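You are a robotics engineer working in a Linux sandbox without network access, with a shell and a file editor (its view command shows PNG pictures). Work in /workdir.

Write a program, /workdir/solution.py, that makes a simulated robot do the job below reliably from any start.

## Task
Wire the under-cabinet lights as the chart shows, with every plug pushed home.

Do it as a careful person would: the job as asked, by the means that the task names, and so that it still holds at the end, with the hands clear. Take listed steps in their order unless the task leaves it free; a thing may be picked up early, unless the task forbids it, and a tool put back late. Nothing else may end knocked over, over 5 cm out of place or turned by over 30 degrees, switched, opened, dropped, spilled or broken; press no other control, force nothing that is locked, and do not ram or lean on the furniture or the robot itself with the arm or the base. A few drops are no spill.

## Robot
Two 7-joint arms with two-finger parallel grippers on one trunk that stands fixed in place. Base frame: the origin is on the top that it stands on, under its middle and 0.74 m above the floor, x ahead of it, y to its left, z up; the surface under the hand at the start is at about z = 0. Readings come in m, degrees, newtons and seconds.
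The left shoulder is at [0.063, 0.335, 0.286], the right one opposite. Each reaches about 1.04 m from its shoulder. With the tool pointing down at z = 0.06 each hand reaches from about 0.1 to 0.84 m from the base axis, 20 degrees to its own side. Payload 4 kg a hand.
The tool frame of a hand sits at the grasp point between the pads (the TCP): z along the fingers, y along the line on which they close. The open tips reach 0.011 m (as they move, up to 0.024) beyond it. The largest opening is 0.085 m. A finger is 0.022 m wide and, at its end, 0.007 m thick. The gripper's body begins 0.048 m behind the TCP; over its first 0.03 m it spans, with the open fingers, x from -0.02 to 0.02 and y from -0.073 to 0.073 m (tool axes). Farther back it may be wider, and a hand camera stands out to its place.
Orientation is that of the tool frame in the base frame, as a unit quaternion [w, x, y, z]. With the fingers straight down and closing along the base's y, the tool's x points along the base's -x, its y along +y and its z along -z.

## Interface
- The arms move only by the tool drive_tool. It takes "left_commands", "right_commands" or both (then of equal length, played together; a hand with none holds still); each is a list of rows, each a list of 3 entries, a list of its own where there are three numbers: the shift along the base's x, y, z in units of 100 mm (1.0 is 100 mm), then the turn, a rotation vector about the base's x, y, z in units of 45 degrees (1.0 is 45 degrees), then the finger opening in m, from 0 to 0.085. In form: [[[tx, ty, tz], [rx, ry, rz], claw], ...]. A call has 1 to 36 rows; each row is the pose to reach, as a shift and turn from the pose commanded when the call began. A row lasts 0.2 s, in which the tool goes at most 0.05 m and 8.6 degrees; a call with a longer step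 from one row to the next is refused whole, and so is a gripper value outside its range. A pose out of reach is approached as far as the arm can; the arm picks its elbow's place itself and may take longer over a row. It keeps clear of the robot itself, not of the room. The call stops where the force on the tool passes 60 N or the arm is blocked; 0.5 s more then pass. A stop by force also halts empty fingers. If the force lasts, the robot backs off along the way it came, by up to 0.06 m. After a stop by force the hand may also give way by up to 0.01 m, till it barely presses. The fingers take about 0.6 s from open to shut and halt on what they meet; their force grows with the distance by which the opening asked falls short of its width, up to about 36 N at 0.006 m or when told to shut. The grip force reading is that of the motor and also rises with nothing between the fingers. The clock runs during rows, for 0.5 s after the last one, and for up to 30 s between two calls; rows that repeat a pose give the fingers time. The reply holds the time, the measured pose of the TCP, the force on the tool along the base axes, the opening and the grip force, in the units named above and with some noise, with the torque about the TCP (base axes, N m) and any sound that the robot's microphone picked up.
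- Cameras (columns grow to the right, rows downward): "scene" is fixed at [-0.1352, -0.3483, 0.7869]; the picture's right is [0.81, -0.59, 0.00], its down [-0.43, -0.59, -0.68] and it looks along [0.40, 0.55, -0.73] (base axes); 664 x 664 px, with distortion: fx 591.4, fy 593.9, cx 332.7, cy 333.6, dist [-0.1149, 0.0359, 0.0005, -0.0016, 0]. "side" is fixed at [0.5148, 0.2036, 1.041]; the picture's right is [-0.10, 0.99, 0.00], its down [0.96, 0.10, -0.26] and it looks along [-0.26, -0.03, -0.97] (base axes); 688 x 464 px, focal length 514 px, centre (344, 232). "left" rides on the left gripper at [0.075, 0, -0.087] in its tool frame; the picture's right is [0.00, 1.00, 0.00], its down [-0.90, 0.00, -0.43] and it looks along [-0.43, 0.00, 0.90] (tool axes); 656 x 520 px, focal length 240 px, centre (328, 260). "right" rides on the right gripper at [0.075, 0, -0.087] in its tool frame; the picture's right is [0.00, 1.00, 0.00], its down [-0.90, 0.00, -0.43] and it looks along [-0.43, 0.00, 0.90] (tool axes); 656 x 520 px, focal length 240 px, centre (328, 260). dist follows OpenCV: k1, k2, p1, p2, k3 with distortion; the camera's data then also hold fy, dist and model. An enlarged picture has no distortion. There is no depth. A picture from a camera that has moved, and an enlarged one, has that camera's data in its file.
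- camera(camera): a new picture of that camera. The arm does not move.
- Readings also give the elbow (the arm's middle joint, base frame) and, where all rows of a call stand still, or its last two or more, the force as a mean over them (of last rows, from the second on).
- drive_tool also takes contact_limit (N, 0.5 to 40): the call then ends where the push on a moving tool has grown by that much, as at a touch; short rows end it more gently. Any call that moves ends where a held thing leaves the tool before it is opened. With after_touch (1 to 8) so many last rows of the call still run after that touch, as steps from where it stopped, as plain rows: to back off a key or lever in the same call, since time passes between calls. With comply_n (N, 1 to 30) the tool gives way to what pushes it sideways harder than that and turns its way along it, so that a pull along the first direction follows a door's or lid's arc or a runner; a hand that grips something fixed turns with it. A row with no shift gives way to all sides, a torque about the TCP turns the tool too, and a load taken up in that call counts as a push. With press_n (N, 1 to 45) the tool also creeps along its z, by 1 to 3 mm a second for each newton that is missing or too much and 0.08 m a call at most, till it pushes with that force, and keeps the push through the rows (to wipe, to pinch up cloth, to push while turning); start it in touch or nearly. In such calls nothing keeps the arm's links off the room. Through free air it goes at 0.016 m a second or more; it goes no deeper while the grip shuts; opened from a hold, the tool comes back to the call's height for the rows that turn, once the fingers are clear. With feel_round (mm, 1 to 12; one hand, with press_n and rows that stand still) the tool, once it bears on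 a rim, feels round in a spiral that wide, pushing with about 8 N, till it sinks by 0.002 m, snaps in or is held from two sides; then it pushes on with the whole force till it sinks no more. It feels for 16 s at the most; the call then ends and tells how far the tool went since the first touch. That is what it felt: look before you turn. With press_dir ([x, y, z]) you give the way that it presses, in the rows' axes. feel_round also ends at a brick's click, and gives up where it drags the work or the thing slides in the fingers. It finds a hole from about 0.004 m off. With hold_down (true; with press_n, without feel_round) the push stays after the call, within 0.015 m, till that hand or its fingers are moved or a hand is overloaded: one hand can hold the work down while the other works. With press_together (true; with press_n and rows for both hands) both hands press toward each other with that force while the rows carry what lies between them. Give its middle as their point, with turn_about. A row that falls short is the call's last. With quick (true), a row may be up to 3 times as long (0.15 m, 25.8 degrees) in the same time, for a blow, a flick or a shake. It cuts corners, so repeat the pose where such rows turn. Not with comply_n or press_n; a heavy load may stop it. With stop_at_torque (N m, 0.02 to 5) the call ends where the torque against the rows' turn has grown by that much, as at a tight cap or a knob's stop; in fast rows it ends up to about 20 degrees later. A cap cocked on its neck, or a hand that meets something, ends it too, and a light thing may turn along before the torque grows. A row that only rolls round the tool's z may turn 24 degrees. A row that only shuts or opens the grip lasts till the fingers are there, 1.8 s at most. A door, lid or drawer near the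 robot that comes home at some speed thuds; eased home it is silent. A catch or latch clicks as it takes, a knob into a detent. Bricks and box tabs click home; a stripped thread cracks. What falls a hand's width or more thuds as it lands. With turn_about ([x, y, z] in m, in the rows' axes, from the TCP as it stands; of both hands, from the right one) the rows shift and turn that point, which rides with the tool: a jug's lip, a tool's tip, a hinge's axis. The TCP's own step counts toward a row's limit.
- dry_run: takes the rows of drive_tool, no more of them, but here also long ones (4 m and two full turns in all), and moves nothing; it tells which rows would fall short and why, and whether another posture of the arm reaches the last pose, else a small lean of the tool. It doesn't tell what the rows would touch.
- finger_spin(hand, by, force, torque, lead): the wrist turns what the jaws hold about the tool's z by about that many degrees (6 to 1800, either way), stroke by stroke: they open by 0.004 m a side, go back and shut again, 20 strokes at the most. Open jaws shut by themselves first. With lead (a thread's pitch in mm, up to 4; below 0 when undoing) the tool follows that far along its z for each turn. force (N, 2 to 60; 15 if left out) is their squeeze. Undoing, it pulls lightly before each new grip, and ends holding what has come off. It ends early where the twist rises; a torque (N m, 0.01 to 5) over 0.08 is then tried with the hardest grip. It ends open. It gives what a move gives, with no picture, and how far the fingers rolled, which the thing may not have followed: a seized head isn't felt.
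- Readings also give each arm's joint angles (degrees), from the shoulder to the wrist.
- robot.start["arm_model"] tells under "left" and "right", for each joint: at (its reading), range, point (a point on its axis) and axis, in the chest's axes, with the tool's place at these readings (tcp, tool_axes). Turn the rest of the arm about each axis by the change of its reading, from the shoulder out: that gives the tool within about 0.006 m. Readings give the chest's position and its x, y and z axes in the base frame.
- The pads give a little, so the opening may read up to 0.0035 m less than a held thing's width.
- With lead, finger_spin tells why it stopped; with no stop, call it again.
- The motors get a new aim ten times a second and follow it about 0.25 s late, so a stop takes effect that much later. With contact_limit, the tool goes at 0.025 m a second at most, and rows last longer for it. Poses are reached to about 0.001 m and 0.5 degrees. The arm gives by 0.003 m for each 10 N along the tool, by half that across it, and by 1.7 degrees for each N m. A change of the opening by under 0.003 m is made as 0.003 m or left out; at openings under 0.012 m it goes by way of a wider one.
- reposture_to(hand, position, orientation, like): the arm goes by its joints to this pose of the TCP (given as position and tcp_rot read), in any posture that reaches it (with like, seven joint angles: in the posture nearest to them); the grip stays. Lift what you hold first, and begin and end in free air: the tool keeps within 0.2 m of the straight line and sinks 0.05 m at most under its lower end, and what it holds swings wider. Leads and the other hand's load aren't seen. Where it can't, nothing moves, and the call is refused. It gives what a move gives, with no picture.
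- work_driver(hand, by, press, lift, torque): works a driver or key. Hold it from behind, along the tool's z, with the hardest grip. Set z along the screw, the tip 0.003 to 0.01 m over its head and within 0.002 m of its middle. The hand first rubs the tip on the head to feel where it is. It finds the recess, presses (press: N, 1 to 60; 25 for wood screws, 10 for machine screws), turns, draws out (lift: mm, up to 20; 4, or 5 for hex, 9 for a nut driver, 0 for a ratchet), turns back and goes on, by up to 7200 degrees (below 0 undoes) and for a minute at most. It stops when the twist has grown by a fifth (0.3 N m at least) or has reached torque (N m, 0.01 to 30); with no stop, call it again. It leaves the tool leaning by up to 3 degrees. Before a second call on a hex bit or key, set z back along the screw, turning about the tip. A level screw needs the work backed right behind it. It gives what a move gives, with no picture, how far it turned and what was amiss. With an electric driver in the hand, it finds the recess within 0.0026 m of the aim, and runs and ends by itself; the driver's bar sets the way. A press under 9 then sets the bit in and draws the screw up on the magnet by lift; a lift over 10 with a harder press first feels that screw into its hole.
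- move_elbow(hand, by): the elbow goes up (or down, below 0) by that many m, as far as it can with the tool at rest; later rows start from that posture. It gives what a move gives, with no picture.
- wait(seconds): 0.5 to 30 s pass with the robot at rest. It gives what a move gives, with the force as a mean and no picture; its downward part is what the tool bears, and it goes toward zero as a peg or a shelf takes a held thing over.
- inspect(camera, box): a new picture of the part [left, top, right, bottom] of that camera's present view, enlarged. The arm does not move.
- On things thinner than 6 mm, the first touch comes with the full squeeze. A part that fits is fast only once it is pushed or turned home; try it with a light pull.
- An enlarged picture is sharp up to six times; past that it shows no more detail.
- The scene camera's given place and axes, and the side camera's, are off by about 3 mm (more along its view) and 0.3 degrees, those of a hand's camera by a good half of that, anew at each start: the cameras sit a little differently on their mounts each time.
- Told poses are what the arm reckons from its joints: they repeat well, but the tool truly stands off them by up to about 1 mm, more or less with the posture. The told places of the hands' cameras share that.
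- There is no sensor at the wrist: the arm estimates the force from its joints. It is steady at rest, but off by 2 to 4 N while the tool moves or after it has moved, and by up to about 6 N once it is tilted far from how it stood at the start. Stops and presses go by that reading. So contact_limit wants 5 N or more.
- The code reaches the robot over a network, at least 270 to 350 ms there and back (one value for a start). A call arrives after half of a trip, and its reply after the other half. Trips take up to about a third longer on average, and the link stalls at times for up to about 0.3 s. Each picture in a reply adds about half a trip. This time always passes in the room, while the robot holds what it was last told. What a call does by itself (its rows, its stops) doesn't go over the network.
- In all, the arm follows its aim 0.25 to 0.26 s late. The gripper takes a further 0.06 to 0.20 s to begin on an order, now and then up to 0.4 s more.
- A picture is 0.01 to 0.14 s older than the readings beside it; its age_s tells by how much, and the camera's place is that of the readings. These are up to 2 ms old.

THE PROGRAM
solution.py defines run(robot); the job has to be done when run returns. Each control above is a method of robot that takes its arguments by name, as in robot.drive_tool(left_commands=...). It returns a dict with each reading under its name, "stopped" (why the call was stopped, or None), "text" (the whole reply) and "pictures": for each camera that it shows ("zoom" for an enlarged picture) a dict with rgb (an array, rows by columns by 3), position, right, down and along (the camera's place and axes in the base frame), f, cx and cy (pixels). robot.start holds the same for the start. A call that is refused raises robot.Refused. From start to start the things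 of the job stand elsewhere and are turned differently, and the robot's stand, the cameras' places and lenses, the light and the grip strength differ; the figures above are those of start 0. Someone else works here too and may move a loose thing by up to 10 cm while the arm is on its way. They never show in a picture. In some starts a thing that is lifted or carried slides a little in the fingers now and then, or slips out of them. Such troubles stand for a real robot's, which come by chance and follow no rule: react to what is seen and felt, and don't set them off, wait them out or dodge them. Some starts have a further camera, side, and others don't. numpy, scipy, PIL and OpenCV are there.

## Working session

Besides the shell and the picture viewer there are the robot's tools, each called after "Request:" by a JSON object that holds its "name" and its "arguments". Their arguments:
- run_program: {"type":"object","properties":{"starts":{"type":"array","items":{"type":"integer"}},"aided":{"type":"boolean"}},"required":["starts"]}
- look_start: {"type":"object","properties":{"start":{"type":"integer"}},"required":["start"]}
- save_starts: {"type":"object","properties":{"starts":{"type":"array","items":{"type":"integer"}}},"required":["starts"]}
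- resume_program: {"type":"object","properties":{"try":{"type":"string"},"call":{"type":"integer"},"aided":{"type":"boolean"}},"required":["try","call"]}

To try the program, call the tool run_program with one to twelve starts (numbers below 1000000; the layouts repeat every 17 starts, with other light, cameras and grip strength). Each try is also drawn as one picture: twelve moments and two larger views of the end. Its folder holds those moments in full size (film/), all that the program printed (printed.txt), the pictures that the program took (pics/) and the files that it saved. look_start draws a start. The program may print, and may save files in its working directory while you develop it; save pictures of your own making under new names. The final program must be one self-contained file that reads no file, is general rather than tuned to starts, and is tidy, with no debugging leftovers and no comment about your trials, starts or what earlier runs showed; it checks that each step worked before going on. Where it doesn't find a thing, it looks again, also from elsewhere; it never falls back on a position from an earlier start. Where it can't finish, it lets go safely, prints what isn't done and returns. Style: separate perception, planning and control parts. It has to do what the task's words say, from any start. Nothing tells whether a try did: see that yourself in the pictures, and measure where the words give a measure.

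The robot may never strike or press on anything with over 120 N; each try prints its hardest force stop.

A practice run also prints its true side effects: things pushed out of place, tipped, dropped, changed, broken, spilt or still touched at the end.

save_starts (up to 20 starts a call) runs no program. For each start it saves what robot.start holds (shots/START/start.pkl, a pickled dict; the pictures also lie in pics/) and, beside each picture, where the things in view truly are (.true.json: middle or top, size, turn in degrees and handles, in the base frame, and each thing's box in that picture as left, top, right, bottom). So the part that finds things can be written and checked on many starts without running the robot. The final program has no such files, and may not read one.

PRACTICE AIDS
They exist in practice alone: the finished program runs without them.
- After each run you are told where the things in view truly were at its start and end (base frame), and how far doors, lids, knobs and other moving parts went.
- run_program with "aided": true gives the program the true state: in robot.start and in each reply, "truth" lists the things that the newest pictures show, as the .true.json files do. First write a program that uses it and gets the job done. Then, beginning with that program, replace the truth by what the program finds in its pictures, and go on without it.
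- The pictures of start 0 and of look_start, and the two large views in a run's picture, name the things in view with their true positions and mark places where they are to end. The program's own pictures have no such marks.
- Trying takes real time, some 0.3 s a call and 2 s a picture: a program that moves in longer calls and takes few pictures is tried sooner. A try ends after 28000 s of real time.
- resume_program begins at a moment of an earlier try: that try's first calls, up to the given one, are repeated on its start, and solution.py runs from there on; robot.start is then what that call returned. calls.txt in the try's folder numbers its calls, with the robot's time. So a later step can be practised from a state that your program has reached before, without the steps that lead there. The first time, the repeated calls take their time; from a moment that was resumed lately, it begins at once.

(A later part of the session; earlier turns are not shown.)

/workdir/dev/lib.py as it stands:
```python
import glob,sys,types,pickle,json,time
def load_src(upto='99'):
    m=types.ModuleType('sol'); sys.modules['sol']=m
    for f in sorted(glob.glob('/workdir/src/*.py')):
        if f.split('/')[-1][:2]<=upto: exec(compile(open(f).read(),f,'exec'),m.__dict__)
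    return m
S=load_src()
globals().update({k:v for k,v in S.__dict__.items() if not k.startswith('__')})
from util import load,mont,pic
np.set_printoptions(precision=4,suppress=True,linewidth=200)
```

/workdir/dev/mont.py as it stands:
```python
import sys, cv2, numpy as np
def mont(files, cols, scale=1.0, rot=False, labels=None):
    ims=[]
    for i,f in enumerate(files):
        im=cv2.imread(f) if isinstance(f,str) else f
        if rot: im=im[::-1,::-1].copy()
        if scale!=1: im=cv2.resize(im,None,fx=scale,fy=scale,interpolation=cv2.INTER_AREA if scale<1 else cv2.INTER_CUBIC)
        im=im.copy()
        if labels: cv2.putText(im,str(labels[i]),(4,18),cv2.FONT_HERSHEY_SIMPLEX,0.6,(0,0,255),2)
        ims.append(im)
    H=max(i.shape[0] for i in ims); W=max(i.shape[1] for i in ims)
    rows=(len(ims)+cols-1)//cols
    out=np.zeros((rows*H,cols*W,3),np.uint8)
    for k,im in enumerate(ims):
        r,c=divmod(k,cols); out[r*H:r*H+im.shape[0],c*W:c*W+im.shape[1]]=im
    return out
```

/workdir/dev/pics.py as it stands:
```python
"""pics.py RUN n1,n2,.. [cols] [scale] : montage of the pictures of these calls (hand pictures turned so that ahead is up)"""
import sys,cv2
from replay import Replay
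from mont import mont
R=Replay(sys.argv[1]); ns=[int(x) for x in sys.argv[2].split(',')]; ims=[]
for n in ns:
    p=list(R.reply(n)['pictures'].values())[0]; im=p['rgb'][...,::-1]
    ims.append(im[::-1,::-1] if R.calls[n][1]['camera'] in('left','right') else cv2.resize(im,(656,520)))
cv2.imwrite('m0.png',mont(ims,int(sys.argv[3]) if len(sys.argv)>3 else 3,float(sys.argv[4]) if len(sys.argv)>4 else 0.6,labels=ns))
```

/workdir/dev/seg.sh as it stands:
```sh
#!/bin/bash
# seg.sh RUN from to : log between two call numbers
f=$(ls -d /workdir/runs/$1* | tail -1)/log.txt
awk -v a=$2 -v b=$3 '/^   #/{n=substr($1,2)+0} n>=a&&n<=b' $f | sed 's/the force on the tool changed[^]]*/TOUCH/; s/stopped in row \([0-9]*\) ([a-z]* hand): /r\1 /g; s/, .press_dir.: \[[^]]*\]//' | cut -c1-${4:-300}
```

View /workdir/dev/m1.png

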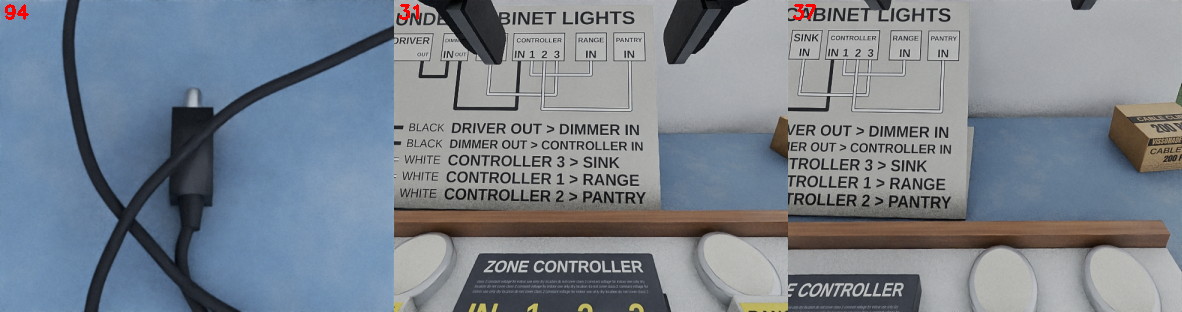

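```bash
cd /workdir/dev; python3 pics.py 014_start2047 88,93,106,100,101,118 3 0.65
```

```text
(no output)
```

View /workdir/dev/m0.png

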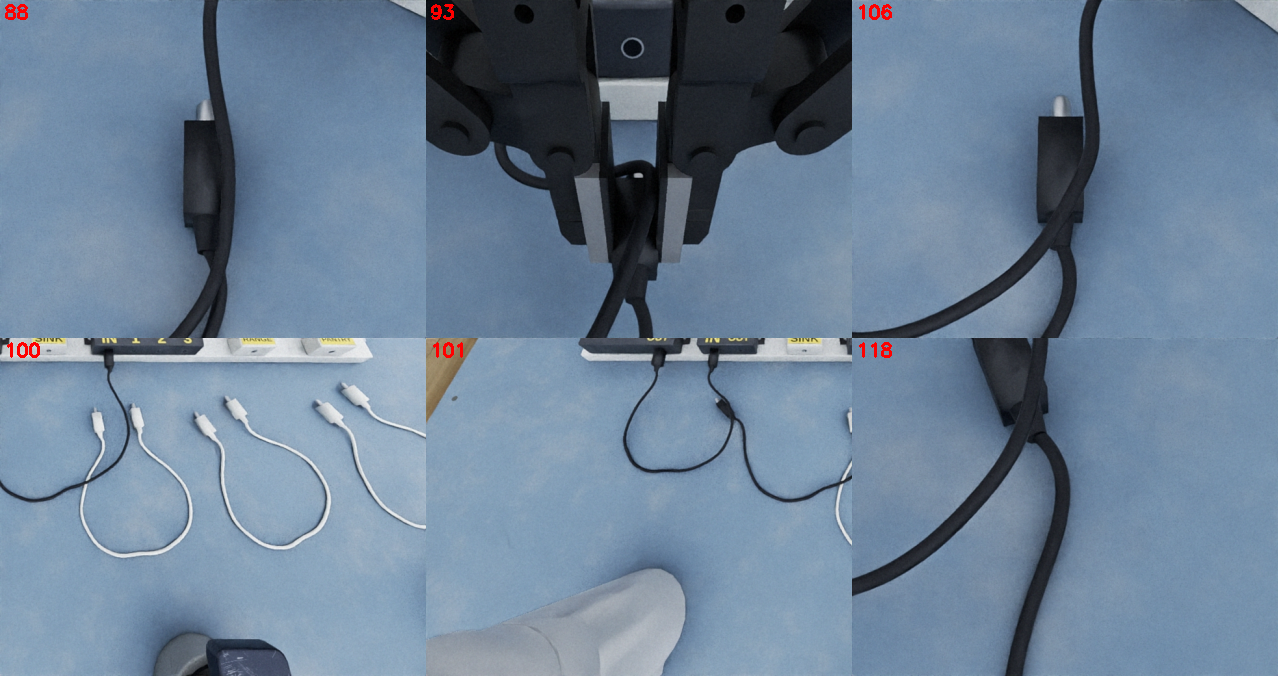

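```bash
cd /workdir; (cd dev; python3 t_push.py 014 | grep -E "32:|^014_start1710"); n=$(grep -B3 "fit_held_plug.*none" runs/014_start1710/log.txt | grep -o "#[0-9]* pic" | tr -dc 0-9); dev/seg.sh 014_start1710 $((n-2)) $((n+11)) 200; echo; grep -B9 "did not arrive" runs/014_start2054/log.txt | cut -c1-200; m=$(grep -B9 "did not arrive" runs/014_start2054/log.txt | grep -o "#[0-9]* pic" | tr -dc 0-9); grep -B1 -A4 " c5 " runs/014_start2055/log.txt | grep -v finger_room | cut -c1-260; k=$(grep -B2 " c5 " runs/014_start2055/log.txt | grep -o "#[0-9]* pic" | tr -dc '0-9\n' | tr '\n' ',' | sed 's/,$//'); cd dev; python3 pics.py 014_start1710 $n 1 0.6; cp m0.png a1.png; python3 pics.py 014_start2054 $m 1 0.6; cp m0.png a2.png; python3 pics.py 014_start2055 $k 2 0.6; python3 -c "
import cv2,numpy as np
cv2.imwrite('m1.png',np.vstack([np.hstack([cv2.imread('a1.png'),cv2.imread('a2.png')]),cv2.imread('m0.png')]))"
```

```text
014_start1710
  #241 r [0.9  0.05] 14:1.8 24:3.1 24:3.4 32:4.7 32:5.7 40:13.0* F[17.0, 5.0] r[0.6, 1.9, -1.4]
   #200 t437.6 r 3  [ 0.8527 -0.1026  0.0307] [59.9 -7.8 23.2] F [0.5, 0.8, 2.0] w 0.0125 j7 -136.4 
   #201 t450.4 r 11 {'contact_limit': 12} [ 0.6597 -0.0275  0.0566] [90.1 -0.1 22.4] F [-0.2, 0.6, 2.4] w 0.0125 j7 -124.5 
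   #202 pic50 inspect {'camera': 'right', 'box': [241, 246, 412, 382]}
sight_sockets [0.0s] ['CONTROLLER 2'] of ['CONTROLLER 2'] miss [0.6665 0.2687]
fit_held_plug [0.2s] none
   #203 t453.0 r 5  [0.6595 0.0431 0.0575] [90.1 -0.2 22. ] F [-0.4, 0.5, 2.1] w 0.0125 j7 -128.5 
   #204 t454.3 r 2  [0.6601 0.0442 0.0567] [90.1  0.3 22.2] F [-0.2, 0.5, 2.5] w 0.0125 j7 -128.1 
   #205 t456.0 r 1 {'contact_limit': 7} [0.6604 0.0527 0.0568] [90.2  0.1 22.2] F [0.1, -0.2, 2.1] w 0.0125 j7 -128.2 ["r1 TOUCH]
   #206 t458.8 r 10 {'press_n': 14} [0.6603 0.0575 0.0568] [90.   0.5 21.7] F [-4.8, -13.7, 6.5] w 0.0125 j7 -128.5 ['heard: snap']
enter [0.0s] True at [ 0.4529 -0.0907 -0.3397]
   #207 t460.9 r 6 {'press_n': 3} [0.6601 0.0573 0.0565] [90.   0.1 22.3] F [0.5, -2.6, 3.0] w 0.0125 j7 -128.3 
   #208 t462.7 r 3  [0.66   0.0595 0.0565] [90.   0.1 22.3] F [1.0, 1.0, 1.9] w 0.0187 j7 -128.4 
   #209 t464.4 r 4  [0.6596 0.0415 0.0982] [90.   0.1 22.3] F [1.0, 1.0, 1.3] w 0.0187 j7 -127.7 
push_home [0.0s] True
   #210 t466.6 r 7  [ 0.747  -0.0559  0.3005] [ 89.3 -21.9   0.2] F [0.8, -0.5, 0.3] w 0.0846 j7 -126.5 
   #211 pic51 inspect {'camera': 'right', 'box': [0, 0, 370, 293]}
   #212 pic52 inspect {'camera': 'right', 'box': [286, 0, 656, 293]}
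survey [1.5s] y=-0.20 w[ 0.9   -0.113]h-0>CONTROLLER 2 c117
finger_room [0.0s] w[ 0.9   -0.113]h-0 0.002 err [ 0.1841  1.044  -0.072 ] dh 0.7
finger_room [0.0s] w[ 0.9   -0.113]h-0 0.002 err [ 0.1841  1.044  -0.072 ] dh 0.7
plan_transfer [0.0s] none
finger_room [0.0s] w[ 0.9   -0.113]h-0 0.002 err [ 0.1841  1.044  -0.072 ] dh 0.7
plan_relay [0.0s] NOTE w[ 0.9   -0.113]h-0 right flip 180 pitch -30 to [ 0.6733 -0.1373  0.    ] h90
   #213 t474.0 r 20  [ 0.8584 -0.1127  0.0795] [179.5  -0.  -30.1] F [-0.5, 0.8, 0.3] w 0.0846 j7 -45.1 

plan_transfer [0.1s] left w[0.324 0.11 ]h-1 -> SINK pitch 0 roll 0 seat 10 cost 0.3 sure 151
   #123 t279.9 l 8  [0.3249 0.1101 0.0862] [-0.8  0.2 -1.6] F [-1.9, -0.5, -2.2] w 0.0848 j7 113.2 
   #124 pic31 inspect {'camera': 'left', 'box': [254, 198, 402, 315]}
finger_room [0.0s] w[0.325 0.111]h-0 0.0048 err [0.9784 0.2526 0.3039] dh -0.5
   #125 t282.3 l 5  [0.323  0.1119 0.0484] [-0.7  0.   0.2] F [-2.1, 0.9, -2.1] w 0.0196 j7 105.9 
   #126 t284.1 l 2 {'contact_limit': 9} [0.3221 0.1112 0.0294] [-0.2  0.1  0.1] F [-1.8, 0.7, -0.9] w 0.0196 j7 103.0 
   #127 t290.3 l 3  [0.3221 0.1112 0.0295] [-0.2  0.   0.1] F [-1.7, 0.7, -1.1] w 0.0127 j7 103.0 
   #128 t297.0 l 8 {'contact_limit': 12} [0.3503 0.1839 0.0829] [-0.6  8.   0.2] F [-1.7, 0.0, -2.3] w 0.0124 j7 115.3 ["stopped in row 6 (left hand): the force on the tool changed by as much as was a
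   #129 t305.3 l 7 {'contact_limit': 12} [0.3226 0.1104 0.0334] [-0.2 -0.1  0.3] F [0.4, -1.6, 0.2] w 0.0124 j7 103.8 
plug_in raised Setback('the plug did not arrive')
   #102 pic26 inspect {'camera': 'right', 'box': [286, 0, 656, 293]}
survey [2.8s] y=-0.01 w[ 0.328 -0.289]h21>None c5 | w[ 0.359 -0.078]h-31>3 c48 | w[0.326 0.028]h-11>4 c26 | w[ 0.33  -0.126]h-32>1 c48 | w[0.321 0.045]h-29>2 c26 | w[ 0.347 -0.342]h19>None c5 | w[0.239 0.012]h-157>None c50
plan_transfer [0.0s] none
```

View /workdir/dev/m1.png

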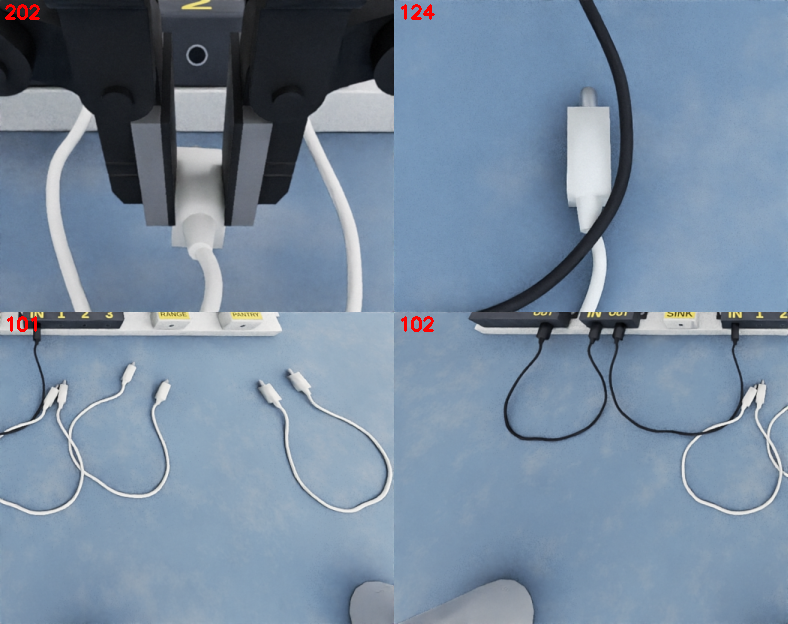

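```bash
cd /workdir; wc -l src/*; cat src/00_head.py src/10_geometry.py
```

```text
   42 src/00_head.py
  156 src/10_geometry.py
  149 src/20_board.py
  162 src/30_plug.py
  322 src/40_leads.py
   94 src/50_chart.py
  513 src/60_plan.py
  176 src/70_hand.py
  315 src/80_job.py
 1929 total
"""Wire the under-cabinet lights as the chart shows, with every plug pushed home.

The file has four parts: geometry, perception, planning and control.
Lengths are in metres and angles in degrees unless a name says otherwise.
"""
import itertools
import re
from dataclasses import dataclass, field, replace

import cv2
import numpy as np
from scipy import ndimage
from scipy.spatial.transform import Rotation

# The board, in its own axes: x into the sockets, y to the left, z up from the
# table, with the origin under the controller's IN socket.
SOCKETS = {
    "DRIVER OUT": 0.3035, "DIMMER IN": 0.2225, "DIMMER OUT": 0.1845, "SINK": 0.088,
    "CONTROLLER IN": 0.0, "CONTROLLER 1": -0.038, "CONTROLLER 2": -0.076,
    "CONTROLLER 3": -0.114, "RANGE": -0.217, "PANTRY": -0.332,
}
SOCKET_HEIGHT = 0.032
SOCKET_RADIUS = 0.0033
LABEL_DEPTH, LABEL_HEIGHT = 0.013, 0.046
BOARD_FRONT, BOARD_BACK, BOARD_LEFT, BOARD_RIGHT = -0.011, 0.10, 0.43, -0.41
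BOARD_TOP = 0.018
CHART_FOOT, CHART_SLOPE = 0.15, (0.175, 0.0, 0.265)  # the chart leans back, behind the board

# A plug, in its own axes: x along the pin, with the origin where the pin leaves the body.
PIN_LENGTH, PIN_RADIUS = 0.010, 0.00275
BODY_LENGTH, BODY_HALF = 0.026, 0.006
SLEEVE_LENGTH, SLEEVE_RADII = 0.009, (0.0036, 0.0024)
PLUG_TAIL = BODY_LENGTH + SLEEVE_LENGTH
CORD_RADIUS, CORD_LENGTH = 0.0018, 0.406

# The gripper, in tool axes.
FINGER_REACH, FINGER_HALF_WIDTH, FINGER_THICKNESS = 0.024, 0.011, 0.007
FULLY_OPEN, PLUG_OPENING = 0.085, 0.019
LOW_TIPS, HIGH_TIPS = 0.002, 0.0048  # over the table; the high ones pass over a cord
FINGERS_IN_VIEW = 0.14  # slope in a hand camera's picture below which the open fingers begin


# =============================================================================
# Geometry
# =============================================================================

UP = np.array([0.0, 0.0, 1.0])
FINGERS_DOWN = np.diag([-1.0, 1.0, -1.0])


def wrap(angle):
    return (angle + 180.0) % 360.0 - 180.0


def unit(vector):
    return vector / np.maximum(np.linalg.norm(vector, axis=-1, keepdims=True), 1e-12)


def beyond(excess, scale):
    """A cost that is zero up to an excess of zero, and one at `scale`."""
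    return (np.maximum(excess, 0) / scale) ** 2


def turn(heading=0.0, roll=0.0, pitch=0.0):
    """Axes that head so, are rolled about that heading, and then raise their x by pitch."""
    return Rotation.from_euler("ZXY", [heading, roll, -pitch], degrees=True).as_matrix()


def turn_angles(axes):
    heading, roll, dip = Rotation.from_matrix(axes).as_euler("ZXY", degrees=True)
    return np.array([heading, roll, -dip])


@dataclass(frozen=True)
class Frame:
    """A place and three axes (the columns of `axes`)."""
    origin: np.ndarray
    axes: np.ndarray

    def __matmul__(self, other):
        return Frame(self.point(other.origin), self.axes @ other.axes)

    def inverse(self):
        return Frame(-self.origin @ self.axes, self.axes.T)

    def point(self, local):
        return self.origin + np.asarray(local, float) @ self.axes.T

    def local(self, point):
        return (np.asarray(point, float) - self.origin) @ self.axes

    def shifted(self, shift):
        return Frame(self.origin + shift, self.axes)

    def at_height(self, height):
        return Frame(np.array([self.origin[0], self.origin[1], height]), self.axes)

    def nudged(self, step):
        """This frame moved by step[:3] and turned by step[3:] (radians), in its own axes."""
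        return self @ Frame(np.asarray(step[:3], float), Rotation.from_rotvec(step[3:]).as_matrix())

    @property
    def heading(self):
        return np.degrees(np.arctan2(self.axes[1, 0], self.axes[0, 0]))


def frame(origin, heading=0.0, roll=0.0, pitch=0.0):
    return Frame(np.array(origin, float), turn(heading, roll, pitch))


def tool_frame(origin, heading=0.0, roll=0.0, pitch=0.0):
    """A tool pose: fingers down, the camera behind, leaning forward by pitch."""
    return Frame(np.array(origin, float), turn(heading, roll, pitch) @ FINGERS_DOWN)


def tool_angles(pose):
    return turn_angles(pose.axes @ FINGERS_DOWN)


def angle_between(first, second):
    return np.degrees(Rotation.from_matrix(first.axes.T @ second.axes).magnitude())


def interpolate(start, end, step, spin=0.0, turn_step=8.0):
    """Tool poses from start (left out) to end; spin adds whole turns about the vertical."""
    angles = tool_angles(start)
    change = wrap(tool_angles(end) - angles) + [spin, 0.0, 0.0]
    shift = end.origin - start.origin
    count = int(max(1, np.ceil(np.linalg.norm(shift) / step), np.ceil(np.abs(change).sum() / turn_step)))
    return [tool_frame(start.origin + shift * share, *(angles + change * share))
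            for share in np.arange(1, count + 1) / count]


def approach(start, end, step=0.02):
    """Tool poses that lead straight to the end and rest there."""
    return [*interpolate(start, end, step), end]


@dataclass(frozen=True)
class View:
    """A picture with its camera (axes: right, down, along). Pixel centres are whole numbers."""
    rgb: np.ndarray
    camera: Frame
    focal: np.ndarray
    centre: np.ndarray
    distortion: tuple = ()

    @staticmethod
    def of(picture):
        axes = np.column_stack([picture["right"], picture["down"], picture["along"]])
        camera = Frame(np.array(picture["position"], float), Rotation.from_matrix(axes).as_matrix())
        return View(np.asarray(picture["rgb"]), camera,
                    np.array([picture["f"], picture.get("fy", picture["f"])], float),
                    np.array([picture["cx"], picture["cy"]], float) - 0.5,
                    tuple(picture.get("dist", ())))

    @property
    def size(self):
        return np.array(self.rgb.shape[1::-1])

    def project(self, points):
        local = self.camera.local(points)
        flat = local[..., :2] / np.maximum(local[..., 2:], 1e-4)
        if any(self.distortion):
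            k1, k2, p1, p2, k3 = self.distortion[:5]
            x, y = np.clip(flat[..., 0], -1.2, 1.2), np.clip(flat[..., 1], -1.2, 1.2)
            r2 = x * x + y * y
            gain = 1 + r2 * (k1 + r2 * (k2 + r2 * k3))
            flat = np.stack([x * gain + 2 * p1 * x * y + p2 * (r2 + 2 * x * x),
                             y * gain + p1 * (r2 + 2 * y * y) + 2 * p2 * x * y], axis=-1)
        return flat * self.focal + self.centre

    def shows(self, pixels, margin=0.0):
        return np.all((pixels >= margin) & (pixels <= self.size - 1 - margin), axis=-1)

    def sample(self, points):
        """The colours at a grid of points in space, and which of them lie in the picture."""
        pixels = np.clip(self.project(points), -9999, 9999).astype(np.float32)
        colours = cv2.remap(self.rgb, pixels[..., 0], pixels[..., 1], cv2.INTER_LINEAR)
        return colours.astype(np.float32), self.shows(pixels, 1.0)


def plane_grid(origin, across, down, columns, rows):
    """Points origin + column * across + row * down, as an array of rows by columns by 3."""
    column, row = np.meshgrid(np.arange(columns), np.arange(rows))
    return origin + column[..., None] * across + row[..., None] * down


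def robust_fit(misses_of, values, soft, rounds=6):
    """Makes both the misses and the values small; misses far beyond `soft` hardly count."""
    for _ in range(rounds):
        misses = misses_of(values)
        slopes = np.column_stack([(misses_of(values + step) - misses) / 1e-4 for step in 1e-4 * np.eye(len(values))])
        weighted = slopes.T / (1 + (misses / soft) ** 2)
        values = values - np.linalg.solve(weighted @ slopes + np.eye(len(values)), weighted @ misses + values)
    return values
```

```bash
cd /workdir; cat src/70_hand.py src/80_job.py
```

```text
# =============================================================================
# Control: one hand
# =============================================================================

LIGHT_PUSH, FIRM_PUSHES, CORD_PULL = 14, (24, 24, 32, 32, 40, 45, 45), 12  # newtons
ROCKING = (0.3, 0.6, 0.9, 1.2, 1.5, 1.5, 1.5, 1.2, 0.9, 0.6, 0.3, 0.0, 0.0)  # shares of a lean to take back


class Setback(Exception):
    """A step did not work out, and has to be planned anew from a fresh look."""


class Hand:
    """One arm with its gripper and camera."""
    ROWS_A_CALL = 21

    def __init__(self, robot, side, arm):
        self.robot, self.side, self.arm = robot, side, arm
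        self.calibration = None
        self.readings = robot.start
        self.opening = FULLY_OPEN
        self.first_pose = self.pose
        self.wide_view = View.of(robot.start["pictures"][side])
        self.mount = self.pose.inverse() @ self.wide_view.camera

    @property
    def pose(self):
        w, x, y, z = self.readings[f"{self.side}_tcp_rot"]
        return Frame(np.array(self.readings[f"{self.side}_position"]), Rotation.from_quat([x, y, z, w]).as_matrix())

    @property
    def force(self):
        return np.array(self.readings[f"{self.side}_force"])

    @property
    def width(self):
        return self.readings[f"{self.side}_gripper_width"]

    @property
    def twist(self):
        return self.arm.twist_sign * self.readings[f"{self.side}_joint angles"][6]

    @property
    def holds_plug(self):
        return self.opening == 0 and abs(self.width - 2 * BODY_HALF + 0.0005) < 0.0022

    @property
    def holds_cord(self):
        return self.opening == 0 and 0.0007 < self.width < 0.0045

    @property
    def board(self):
        return self.calibration.board

    @property
    def heard_snap(self):
        return any(line.startswith("heard") and "snap" in line for line in self.readings["text"].splitlines())

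    def _drive(self, base, poses, **options):
        rows = [[((pose.origin - base.origin) / 0.1).tolist(),
                 (Rotation.from_matrix(pose.axes @ base.axes.T).as_rotvec(degrees=True) / 45).tolist(),
                 self.opening] for pose in poses]
        self.readings = self.robot.drive_tool(**{f"{self.side}_commands": rows}, **options)
        return not self.readings["stopped"] and "out of reach" not in self.readings["text"]

    def follow(self, path, **options):
        """Drives through these poses, and tells whether it came to the last."""
        base = self.pose
        poses = [pose for start, end in zip([base, *path], path) for pose in interpolate(start, end, 0.045, 0.0, 8.3)]
        for first in range(0, len(poses), self.ROWS_A_CALL):
            part = poses[first:first + self.ROWS_A_CALL]
            if not self._drive(base, part, **options):
                return False
            base = part[-1]
        return True

    def move(self, goal, step=0.02, **options):
        """Goes straight to the goal and comes to rest there."""
        return self.follow(approach(self.pose, goal, step), **options)

    def stay(self, rows, **options):
        return self._drive(self.pose, [self.pose] * rows, **options)

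    def ease_off(self, way):
        """Takes back a push along that way."""
        for _ in range(3):
            if -np.dot(self.force, way) > 6:
                self.stay(6, press_n=3, press_dir=way.tolist())

    def set_opening(self, opening):
        self.opening = opening
        self.stay(3)

    def travel(self, goal, then=(), opening=None):
        """Goes through free air to the goal, with the wrist wound so that the poses in `then` can follow."""
        self.opening = self.opening if opening is None else opening
        for _ in range(2):
            cost, route = plan_route(self.arm, self.pose, self.twist, goal, then)
            if np.isfinite(cost) and self.follow([*route, goal]):
                return
            self.follow(self.arm.route(self.pose, rest_pose(self.arm, self.pose)))
        raise Setback(f"the {self.side} hand found no way to {goal.origin.round(2)}")

    def park(self):
        self.travel(park_pose(self.arm, self.pose, self.twist), opening=FULLY_OPEN)

    def grip_at(self, pose):
        """Comes down round a plug with the fingers a little open, shuts them, and tells whether it has it."""
        self.opening = PLUG_OPENING
        if self.move(backed(pose, 0.02), 0.01) and self.move(pose, contact_limit=9):
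            self.set_opening(0.0)
        return self.holds_plug

    def carry(self, path, **options):
        """Takes the held plug through these poses."""
        if not self.follow(path, **options) or not self.holds_plug:
            raise Setback("the plug did not arrive")

    def let_go(self):
        if self.opening < PLUG_OPENING:
            self.set_opening(PLUG_OPENING)
        if self.pose.origin[2] < TRANSIT_HEIGHT - 0.005:
            self.move(backed(self.pose, 0.045), 0.015)

    def picture(self, box=None):
        """A view as the robot tells it, enlarged to the box if there is one."""
        if box is None:
            return View.of(self.robot.camera(camera=self.side)["pictures"][self.side])
        return View.of(self.robot.inspect(camera=self.side, box=[int(round(edge)) for edge in box])["pictures"]["zoom"])

    def picture_of(self, points, margin):
        """A view as the robot tells it, enlarged to these points and a margin round them."""
        wide = replace(self.wide_view, camera=self.pose @ self.mount)
        pixels = wide.project(np.array(points))
        border = margin * wide.focal / wide.camera.local(np.array(points))[:, 2].min()
        low, high = pixels.min(axis=0) - border, pixels.max(axis=0) + border
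        half = wide.size / 2 * np.clip(np.max((high - low) / wide.size), 1 / 5, 1)
        centre = np.clip((low + high) / 2, half, wide.size - half)
        return self.picture([*(centre - half), *(centre + half)])

    def look_at(self, points, margin):
        return self.calibration.corrected(self.picture_of(points, margin))

    def look_down(self):
        """Views that together show all that lies on the near side of the fingers."""
        (width, height), centre = self.wide_view.size, self.wide_view.centre
        rows = centre[1] + FINGERS_IN_VIEW * self.wide_view.focal[1]
        columns = rows * width / height
        return [self.calibration.corrected(self.picture([left, 0, left + columns, rows]))
                for left in (0, width - columns)]

    def sight_sockets(self, told_view, names, search):
        """Adds the sockets in the view to the calibration, and gives their pixels."""
        view = self.calibration.corrected(told_view)
        pixels = {name: find_socket(view, self.board, name, search) for name in names}
        pixels = {name: pixel for name, pixel in pixels.items() if pixel is not None}
        for name, pixel in pixels.items():
            self.calibration.add(told_view, name, pixel)
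        self.calibration.solve()
        return pixels

    def calibrate(self, board):
        """Sights sockets from several sides, and tells whether they are where the board should have them."""
        self.calibration = Calibration(board)
        for name, poses in calibration_poses(self.arm, board)[:2]:
            names = [name, *neighbours(name)]
            self.travel(poses[0], poses[1:], FULLY_OPEN)
            for pose in poses:
                self.move(pose, 0.04)
                places = self.board.point([socket_place(name) for name in names])
                self.sight_sockets(self.picture_of(places, 0.016), names, 0.012)
            if self.calibration.solve() >= 4:
                return True
        return False


# =============================================================================
# Control: plugging in and pulling
# =============================================================================

def look_closely(hand, point, reach):
    return TableMap([hand.look_at([point], reach)], hand.board, (), hand.board.local(point), (0.06, 0.06))


def take(hand, step, seated):
    """Grips the plug of a transfer or relay after a close look at it, and gives its pose in the tool's axes."""
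    plug, path = step.plug, step.path(hand.arm, hand.board)
    hand.travel(path[0], path[1:], FULLY_OPEN)
    table = look_closely(hand, plug.middle, 0.045)
    found = next((other for other in find_loose_plugs(table, plug.colour, seated) if other.lies_like(plug)), None)
    if found is None:
        raise Setback("the plug is no longer there")
    plug.pose = found.pose
    clearance = finger_room(table, plug)
    if clearance is None:
        plug.mishaps += 1
        raise Setback("the plug is covered")
    if not hand.grip_at(step.grasp(clearance)):
        raise Setback("the fingers did not get the plug")
    return hold_of(hand.pose, plug.pose)


def aim(hand, transfer, hold):
    """Looks at the held plug and its socket together, and gives the seat and the hold as they are."""
    expected = hand.pose @ hold
    told = hand.picture_of([transfer.seat(hand.board).origin, expected.point([-PLUG_TAIL, 0, 0])], 0.012)
    pixel = hand.sight_sockets(told, [transfer.socket], 0.005).get(transfer.socket)
    view, seat = hand.calibration.corrected(told), transfer.seat(hand.board)
    if pixel is not None:
        seat = Frame(nearest_on_ray(view, pixel, seat.origin), seat.axes)
    hold = hand.pose.inverse() @ (fit_held_plug(view, transfer.plug.colour, hand.pose, expected) or expected)
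    if fingers_lead(hold) > -0.0005:
        raise Setback("the plug has slid too deep into the fingers")
    return seat, hold


def enter(hand, seat, hold):
    """Pushes lightly, feeling round if need be, and tells whether the pin is in the socket."""
    def gap():
        return -seat.local((hand.pose @ hold).origin)[0]

    way = seat.axes[:, 0]
    hand.follow([hand.pose.shifted(way * (gap() + 0.001))], contact_limit=7)
    if not hand.heard_snap and hand.holds_plug:
        hand.stay(10, press_n=LIGHT_PUSH, press_dir=way.tolist())
    if gap() > PIN_LENGTH - 0.002 and not hand.heard_snap and hand.holds_plug:
        hand.stay(3, press_n=LIGHT_PUSH, press_dir=way.tolist(), feel_round=4)
    return hand.heard_snap or gap() < PIN_LENGTH - 0.002


def push_home(hand, seat, hold):
    """Pushes harder and harder till the plug snaps, lets go of it, and tells whether it did.

    A push makes the tool lean, which binds the pin, so each push rocks the plug back through square.
    """
    way = seat.axes[:, 0]
    for force in FIRM_PUSHES:
        if not hand.heard_snap and hand.holds_plug:
            plug = hand.pose @ hold
            lean = np.clip(Rotation.from_matrix(plug.axes.T @ seat.axes).as_rotvec(), -0.06, 0.06)
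            hand.follow([plug.nudged([0, 0, 0, *(share * lean)]) @ hold.inverse() for share in ROCKING],
                        press_n=force, press_dir=way.tolist())
    snapped = hand.heard_snap
    hand.ease_off(way)
    hand.let_go()
    return snapped


def plug_in(hand, transfer, hold):
    """Carries the held plug to its socket and pushes it in. Tells whether it snapped home there."""
    grasp = hand.pose
    try:
        offer = transfer.offer(hand.board, hold)
        hand.carry([*carry_path(hand.arm, grasp, offer), offer], contact_limit=CORD_PULL)
        for _ in range(3):
            seat, hold = aim(hand, transfer, hold)
            for gap in (PIN_LENGTH + 0.004, PIN_LENGTH + 0.003):
                hand.carry(approach(hand.pose, before_seat(seat, hold, gap)))
            if enter(hand, seat, hold):
                return push_home(hand, seat, hold)
            hand.ease_off(seat.axes[:, 0])
            hand.carry(approach(hand.pose, transfer.offer(hand.board, hold)))
        raise Setback("the pin did not find the socket")
    except Setback:
        if hand.holds_plug:
            hand.follow(carry_path(hand.arm, hand.pose, grasp.shifted(0.003 * UP)), contact_limit=CORD_PULL)
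        raise


def push_again(hand, transfer):
    """Takes a plug that sticks halfway in its socket anew, and tells whether it snaps home now."""
    seat, hold = transfer.seat(hand.board), hold_of(transfer.grasp(), transfer.plug.pose)
    grip = before_seat(seat, hold, PIN_LENGTH / 2)
    hand.travel(backed(grip, HOVER), [grip], PLUG_OPENING)
    if not hand.grip_at(grip):
        raise Setback("the plug is not in its socket")
    return push_home(hand, seat, hold)


def lay_over(hand, relay, seated):
    """Takes a plug and lays it down at the relay's goal, or where its cord holds it back."""
    take(hand, relay, seated)
    release = relay.release(hand.pose)
    if not hand.follow(carry_path(hand.arm, hand.pose, release), contact_limit=CORD_PULL):
        hand.follow([hand.pose.at_height(release.origin[2])], contact_limit=CORD_PULL)
    hand.let_go()


def pull(hand, tug):
    """Pinches a cord after a close look at it, drags it, and lays it down."""
    path = tug.path()
    hand.travel(path[0], path[1:], FULLY_OPEN)
    point = find_cord(look_closely(hand, tug.point, 0.04), tug.colour, tug.point, tug.heading)
    if point is None:
        raise Setback("the cord is no longer there")
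    tug = replace(tug, point=point)
    hand.opening = tug.opening
    if hand.move(backed(tug.pinch(), 0.015), 0.012) and hand.move(tug.pinch(0.005), 0.01):
        hand.follow([hand.pose.shifted(-0.009 * UP)], contact_limit=6)
        hand.move(hand.pose.shifted(0.001 * UP))
        hand.set_opening(0.0)
    if not hand.holds_cord:
        raise Setback("the fingers did not get the cord")
    lifted = hand.pose.shifted(0.016 * UP)
    there = lifted.shifted(tug.shift)
    hand.follow([lifted, there, there.shifted(-0.011 * UP)], contact_limit=CORD_PULL)
    hand.let_go()


# =============================================================================
# Control: the job
# =============================================================================

class Job:
    ROUNDS, STEPS_A_PLUG = 3, 10
    LOOKS_ROUND = ((0.0, 0.0, 0.0), (-0.1, 0.0, 0.12), (-0.05, -0.15, 0.12), (-0.05, 0.1, 0.12))
    LOOKS_ASIDE = (0.0, -0.16, 0.16, -0.36, 0.36)

    def __init__(self, robot):
        self.robot = robot
        chest = Frame(np.array(robot.start["chest position"]), np.array(robot.start["chest axes"]).T)
        self.arms = {side: ArmModel(robot.start["arm_model"][side], chest) for side in ("left", "right")}
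        self.hands = {side: Hand(robot, side, arm) for side, arm in self.arms.items()}
        self.pillars = [(chest.origin[:2], 0.11)] + [(arm.foot, 0.07) for arm in self.arms.values()]
        self.board, self.working = None, None
        self.links, self.loose, self.seated, self.unconfirmed = [], [], {}, set()

    def do(self):
        if self.locate_board() and self.study_chart():
            for _ in range(self.ROUNDS):
                for link in self.links:
                    while not self.is_wired(link) and self.seat_a_plug(link):
                        continue
                self.attempt(self.inspect_sockets, list(self.seated))
                if all(map(self.is_wired, self.links)):
                    return

    def is_wired(self, link):
        return all(end in self.seated for end in link.ends)

    def attempt(self, action, *arguments):
        """The result of an action, or None, with the hands free again, where it met a setback."""
        try:
            return action(*arguments)
        except (Setback, self.robot.Refused):
            for hand in self.hands.values():
                hand.let_go()
            return None

    def use(self, side):
        """Gives that hand, with the other one parked out of its way."""
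        if side != self.working:
            for hand in self.hands.values():
                if hand.side != side:
                    hand.park()
            self.working = side
        return self.hands[side]

    def look_from(self, place, pitch, leeway):
        """Brings a hand's camera to about that place (board axes), and gives the hand."""
        side, pose = plan_look(self.arms, self.working, self.board, place, pitch, leeway)
        hand = self.use(side)
        hand.travel(pose, opening=FULLY_OPEN)
        return hand

    def locate_board(self):
        """Finds the board and calibrates both hands on it, with new pictures from elsewhere if need be."""
        views = [View.of(picture) for picture in self.robot.start["pictures"].values()]
        for shift in self.LOOKS_ROUND:
            if any(shift):
                for hand in self.hands.values():
                    hand.follow(hand.arm.route(hand.pose, hand.first_pose.shifted(shift)))
                views = [hand.picture() for hand in self.hands.values()]
                views.append(View.of(self.robot.camera(camera="scene")["pictures"]["scene"]))
            board = find_board(views)
            if board is not None and self.attempt(self.settle_on, board):
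                return True
        return False

    def settle_on(self, board):
        self.board, self.working = board, None
        for arm in self.arms.values():
            arm.board = board
        for arm, other in itertools.permutations(self.arms.values()):
            arm.other_hand = park_place(other)
        return all(self.use(side).calibrate(board) for side in self.hands)

    def study_chart(self):
        for y, height in ((0.0, 0.28), (0.08, 0.24), (-0.08, 0.24), (0.2, 0.32), (-0.2, 0.32)):
            self.links = self.attempt(self.look_at_chart, y, height) or []
            if self.links:
                return True
        return False

    def look_at_chart(self, y, height):
        hand = self.look_from([0.03, y, height], 44, 0.05)
        corners = chart_face(hand.board).point(box_corners((-y - 0.27, -y + 0.27), (-0.16, 0.0), (0.0,)))
        return read_chart(hand.look_at(corners, 0.0), hand.board)

    def seat_a_plug(self, link):
        """Gets one more of the link's plugs into its socket, and tells whether it did."""
        filled, idle, pinched = len(self.seated), 0, []
        looks = itertools.cycle(link.place + aside for aside in self.LOOKS_ASIDE)
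        look = next(looks)
        for count in range(self.STEPS_A_PLUG):
            table, step = self.attempt(self.survey, look), None
            if table is not None:
                options = next_plugs(link, self.links, self.loose, self.seated, table.board, bold=idle >= 2)
                now = Situation(self.arms, self.working, table, list(self.seated), pinched)
                step = plan_step(now, options, certainty=18 - 3 * count)
            if step is None:
                idle, look = idle + 1, next(looks)
            else:
                idle = 0
                self.attempt(self.carry_out, step, pinched)
            if len(self.seated) > filled:
                return True
        return False

    def carry_out(self, step, pinched):
        if isinstance(step, Tug):
            pinched.append(step.point)
            pull(self.use(step.side), step)
            return
        step.plug.mishaps += 1
        if isinstance(step, Relay):
            lay_over(self.use(step.side), step, self.seated.values())
        else:
            self.connect(step)

    def survey(self, y):
        """Looks down on the table at that place along the board, and finds the leads there."""
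        hand = self.look_from([-0.135, y, 0.30], 0, 0.12)
        table = TableMap(hand.look_down(), hand.board, self.pillars)
        seated, before, self.loose = list(self.seated.values()), self.loose, []
        for colour in COLOURS:
            expected = sum(link.colour == colour and end not in self.seated for link in self.links for end in link.ends)
            if expected:
                self.loose += find_leads(table, colour, before, seated, expected)
        return table

    def connect(self, transfer):
        hand, plug, socket = self.use(transfer.side), transfer.plug, transfer.socket
        hold = take(hand, transfer, self.seated.values())
        home = self.attempt(plug_in, hand, transfer, hold)
        for _ in range(2):
            if not home:
                if self.inspect_sockets([socket]):
                    raise Setback("the socket is still empty")
                home = push_again(self.use(transfer.side), transfer)
        if not home:
            self.unconfirmed.add(socket)
        plug.socket, plug.pose = socket, seat_pose(hand.board, socket)
        self.seated[socket] = plug
        self.loose.remove(plug)

    def inspect_sockets(self, names):
        """Gives those of these sockets that are seen to be empty, and counts them as empty from now on."""
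        empty = []
        for group in socket_groups(names):
            places = [socket_place(name) for name in group]
            hand = self.look_from([-0.03, np.mean(places, axis=0)[1], 0.11], 30, 0.04)
            view = hand.look_at(hand.board.point(places), 0.012)
            empty += [name for name in group if find_socket(view, hand.board, name, 0.004) is not None]
        for name in empty:
            self.unconfirmed.discard(name)
            if name in self.seated:
                self.seated.pop(name).socket = None
        return empty

    def finish(self):
        """Takes the hands clear, and prints what isn't done."""
        for hand in self.hands.values():
            hand.let_go()
        if self.working is not None:
            self.attempt(self.hands[self.working].park)
        if not self.links:
            print("Not done: nothing is wired, since the board was not found or the chart could not be read.")
        for link in self.links:
            if not self.is_wired(link):
                print(f"Not done: the {link}.")
        for socket in sorted(self.unconfirmed):
            print(f"Not certain: the plug in {socket} was not heard to snap home.")


def run(robot):
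    job = Job(robot)
    try:
        job.do()
    finally:
        job.finish()
```

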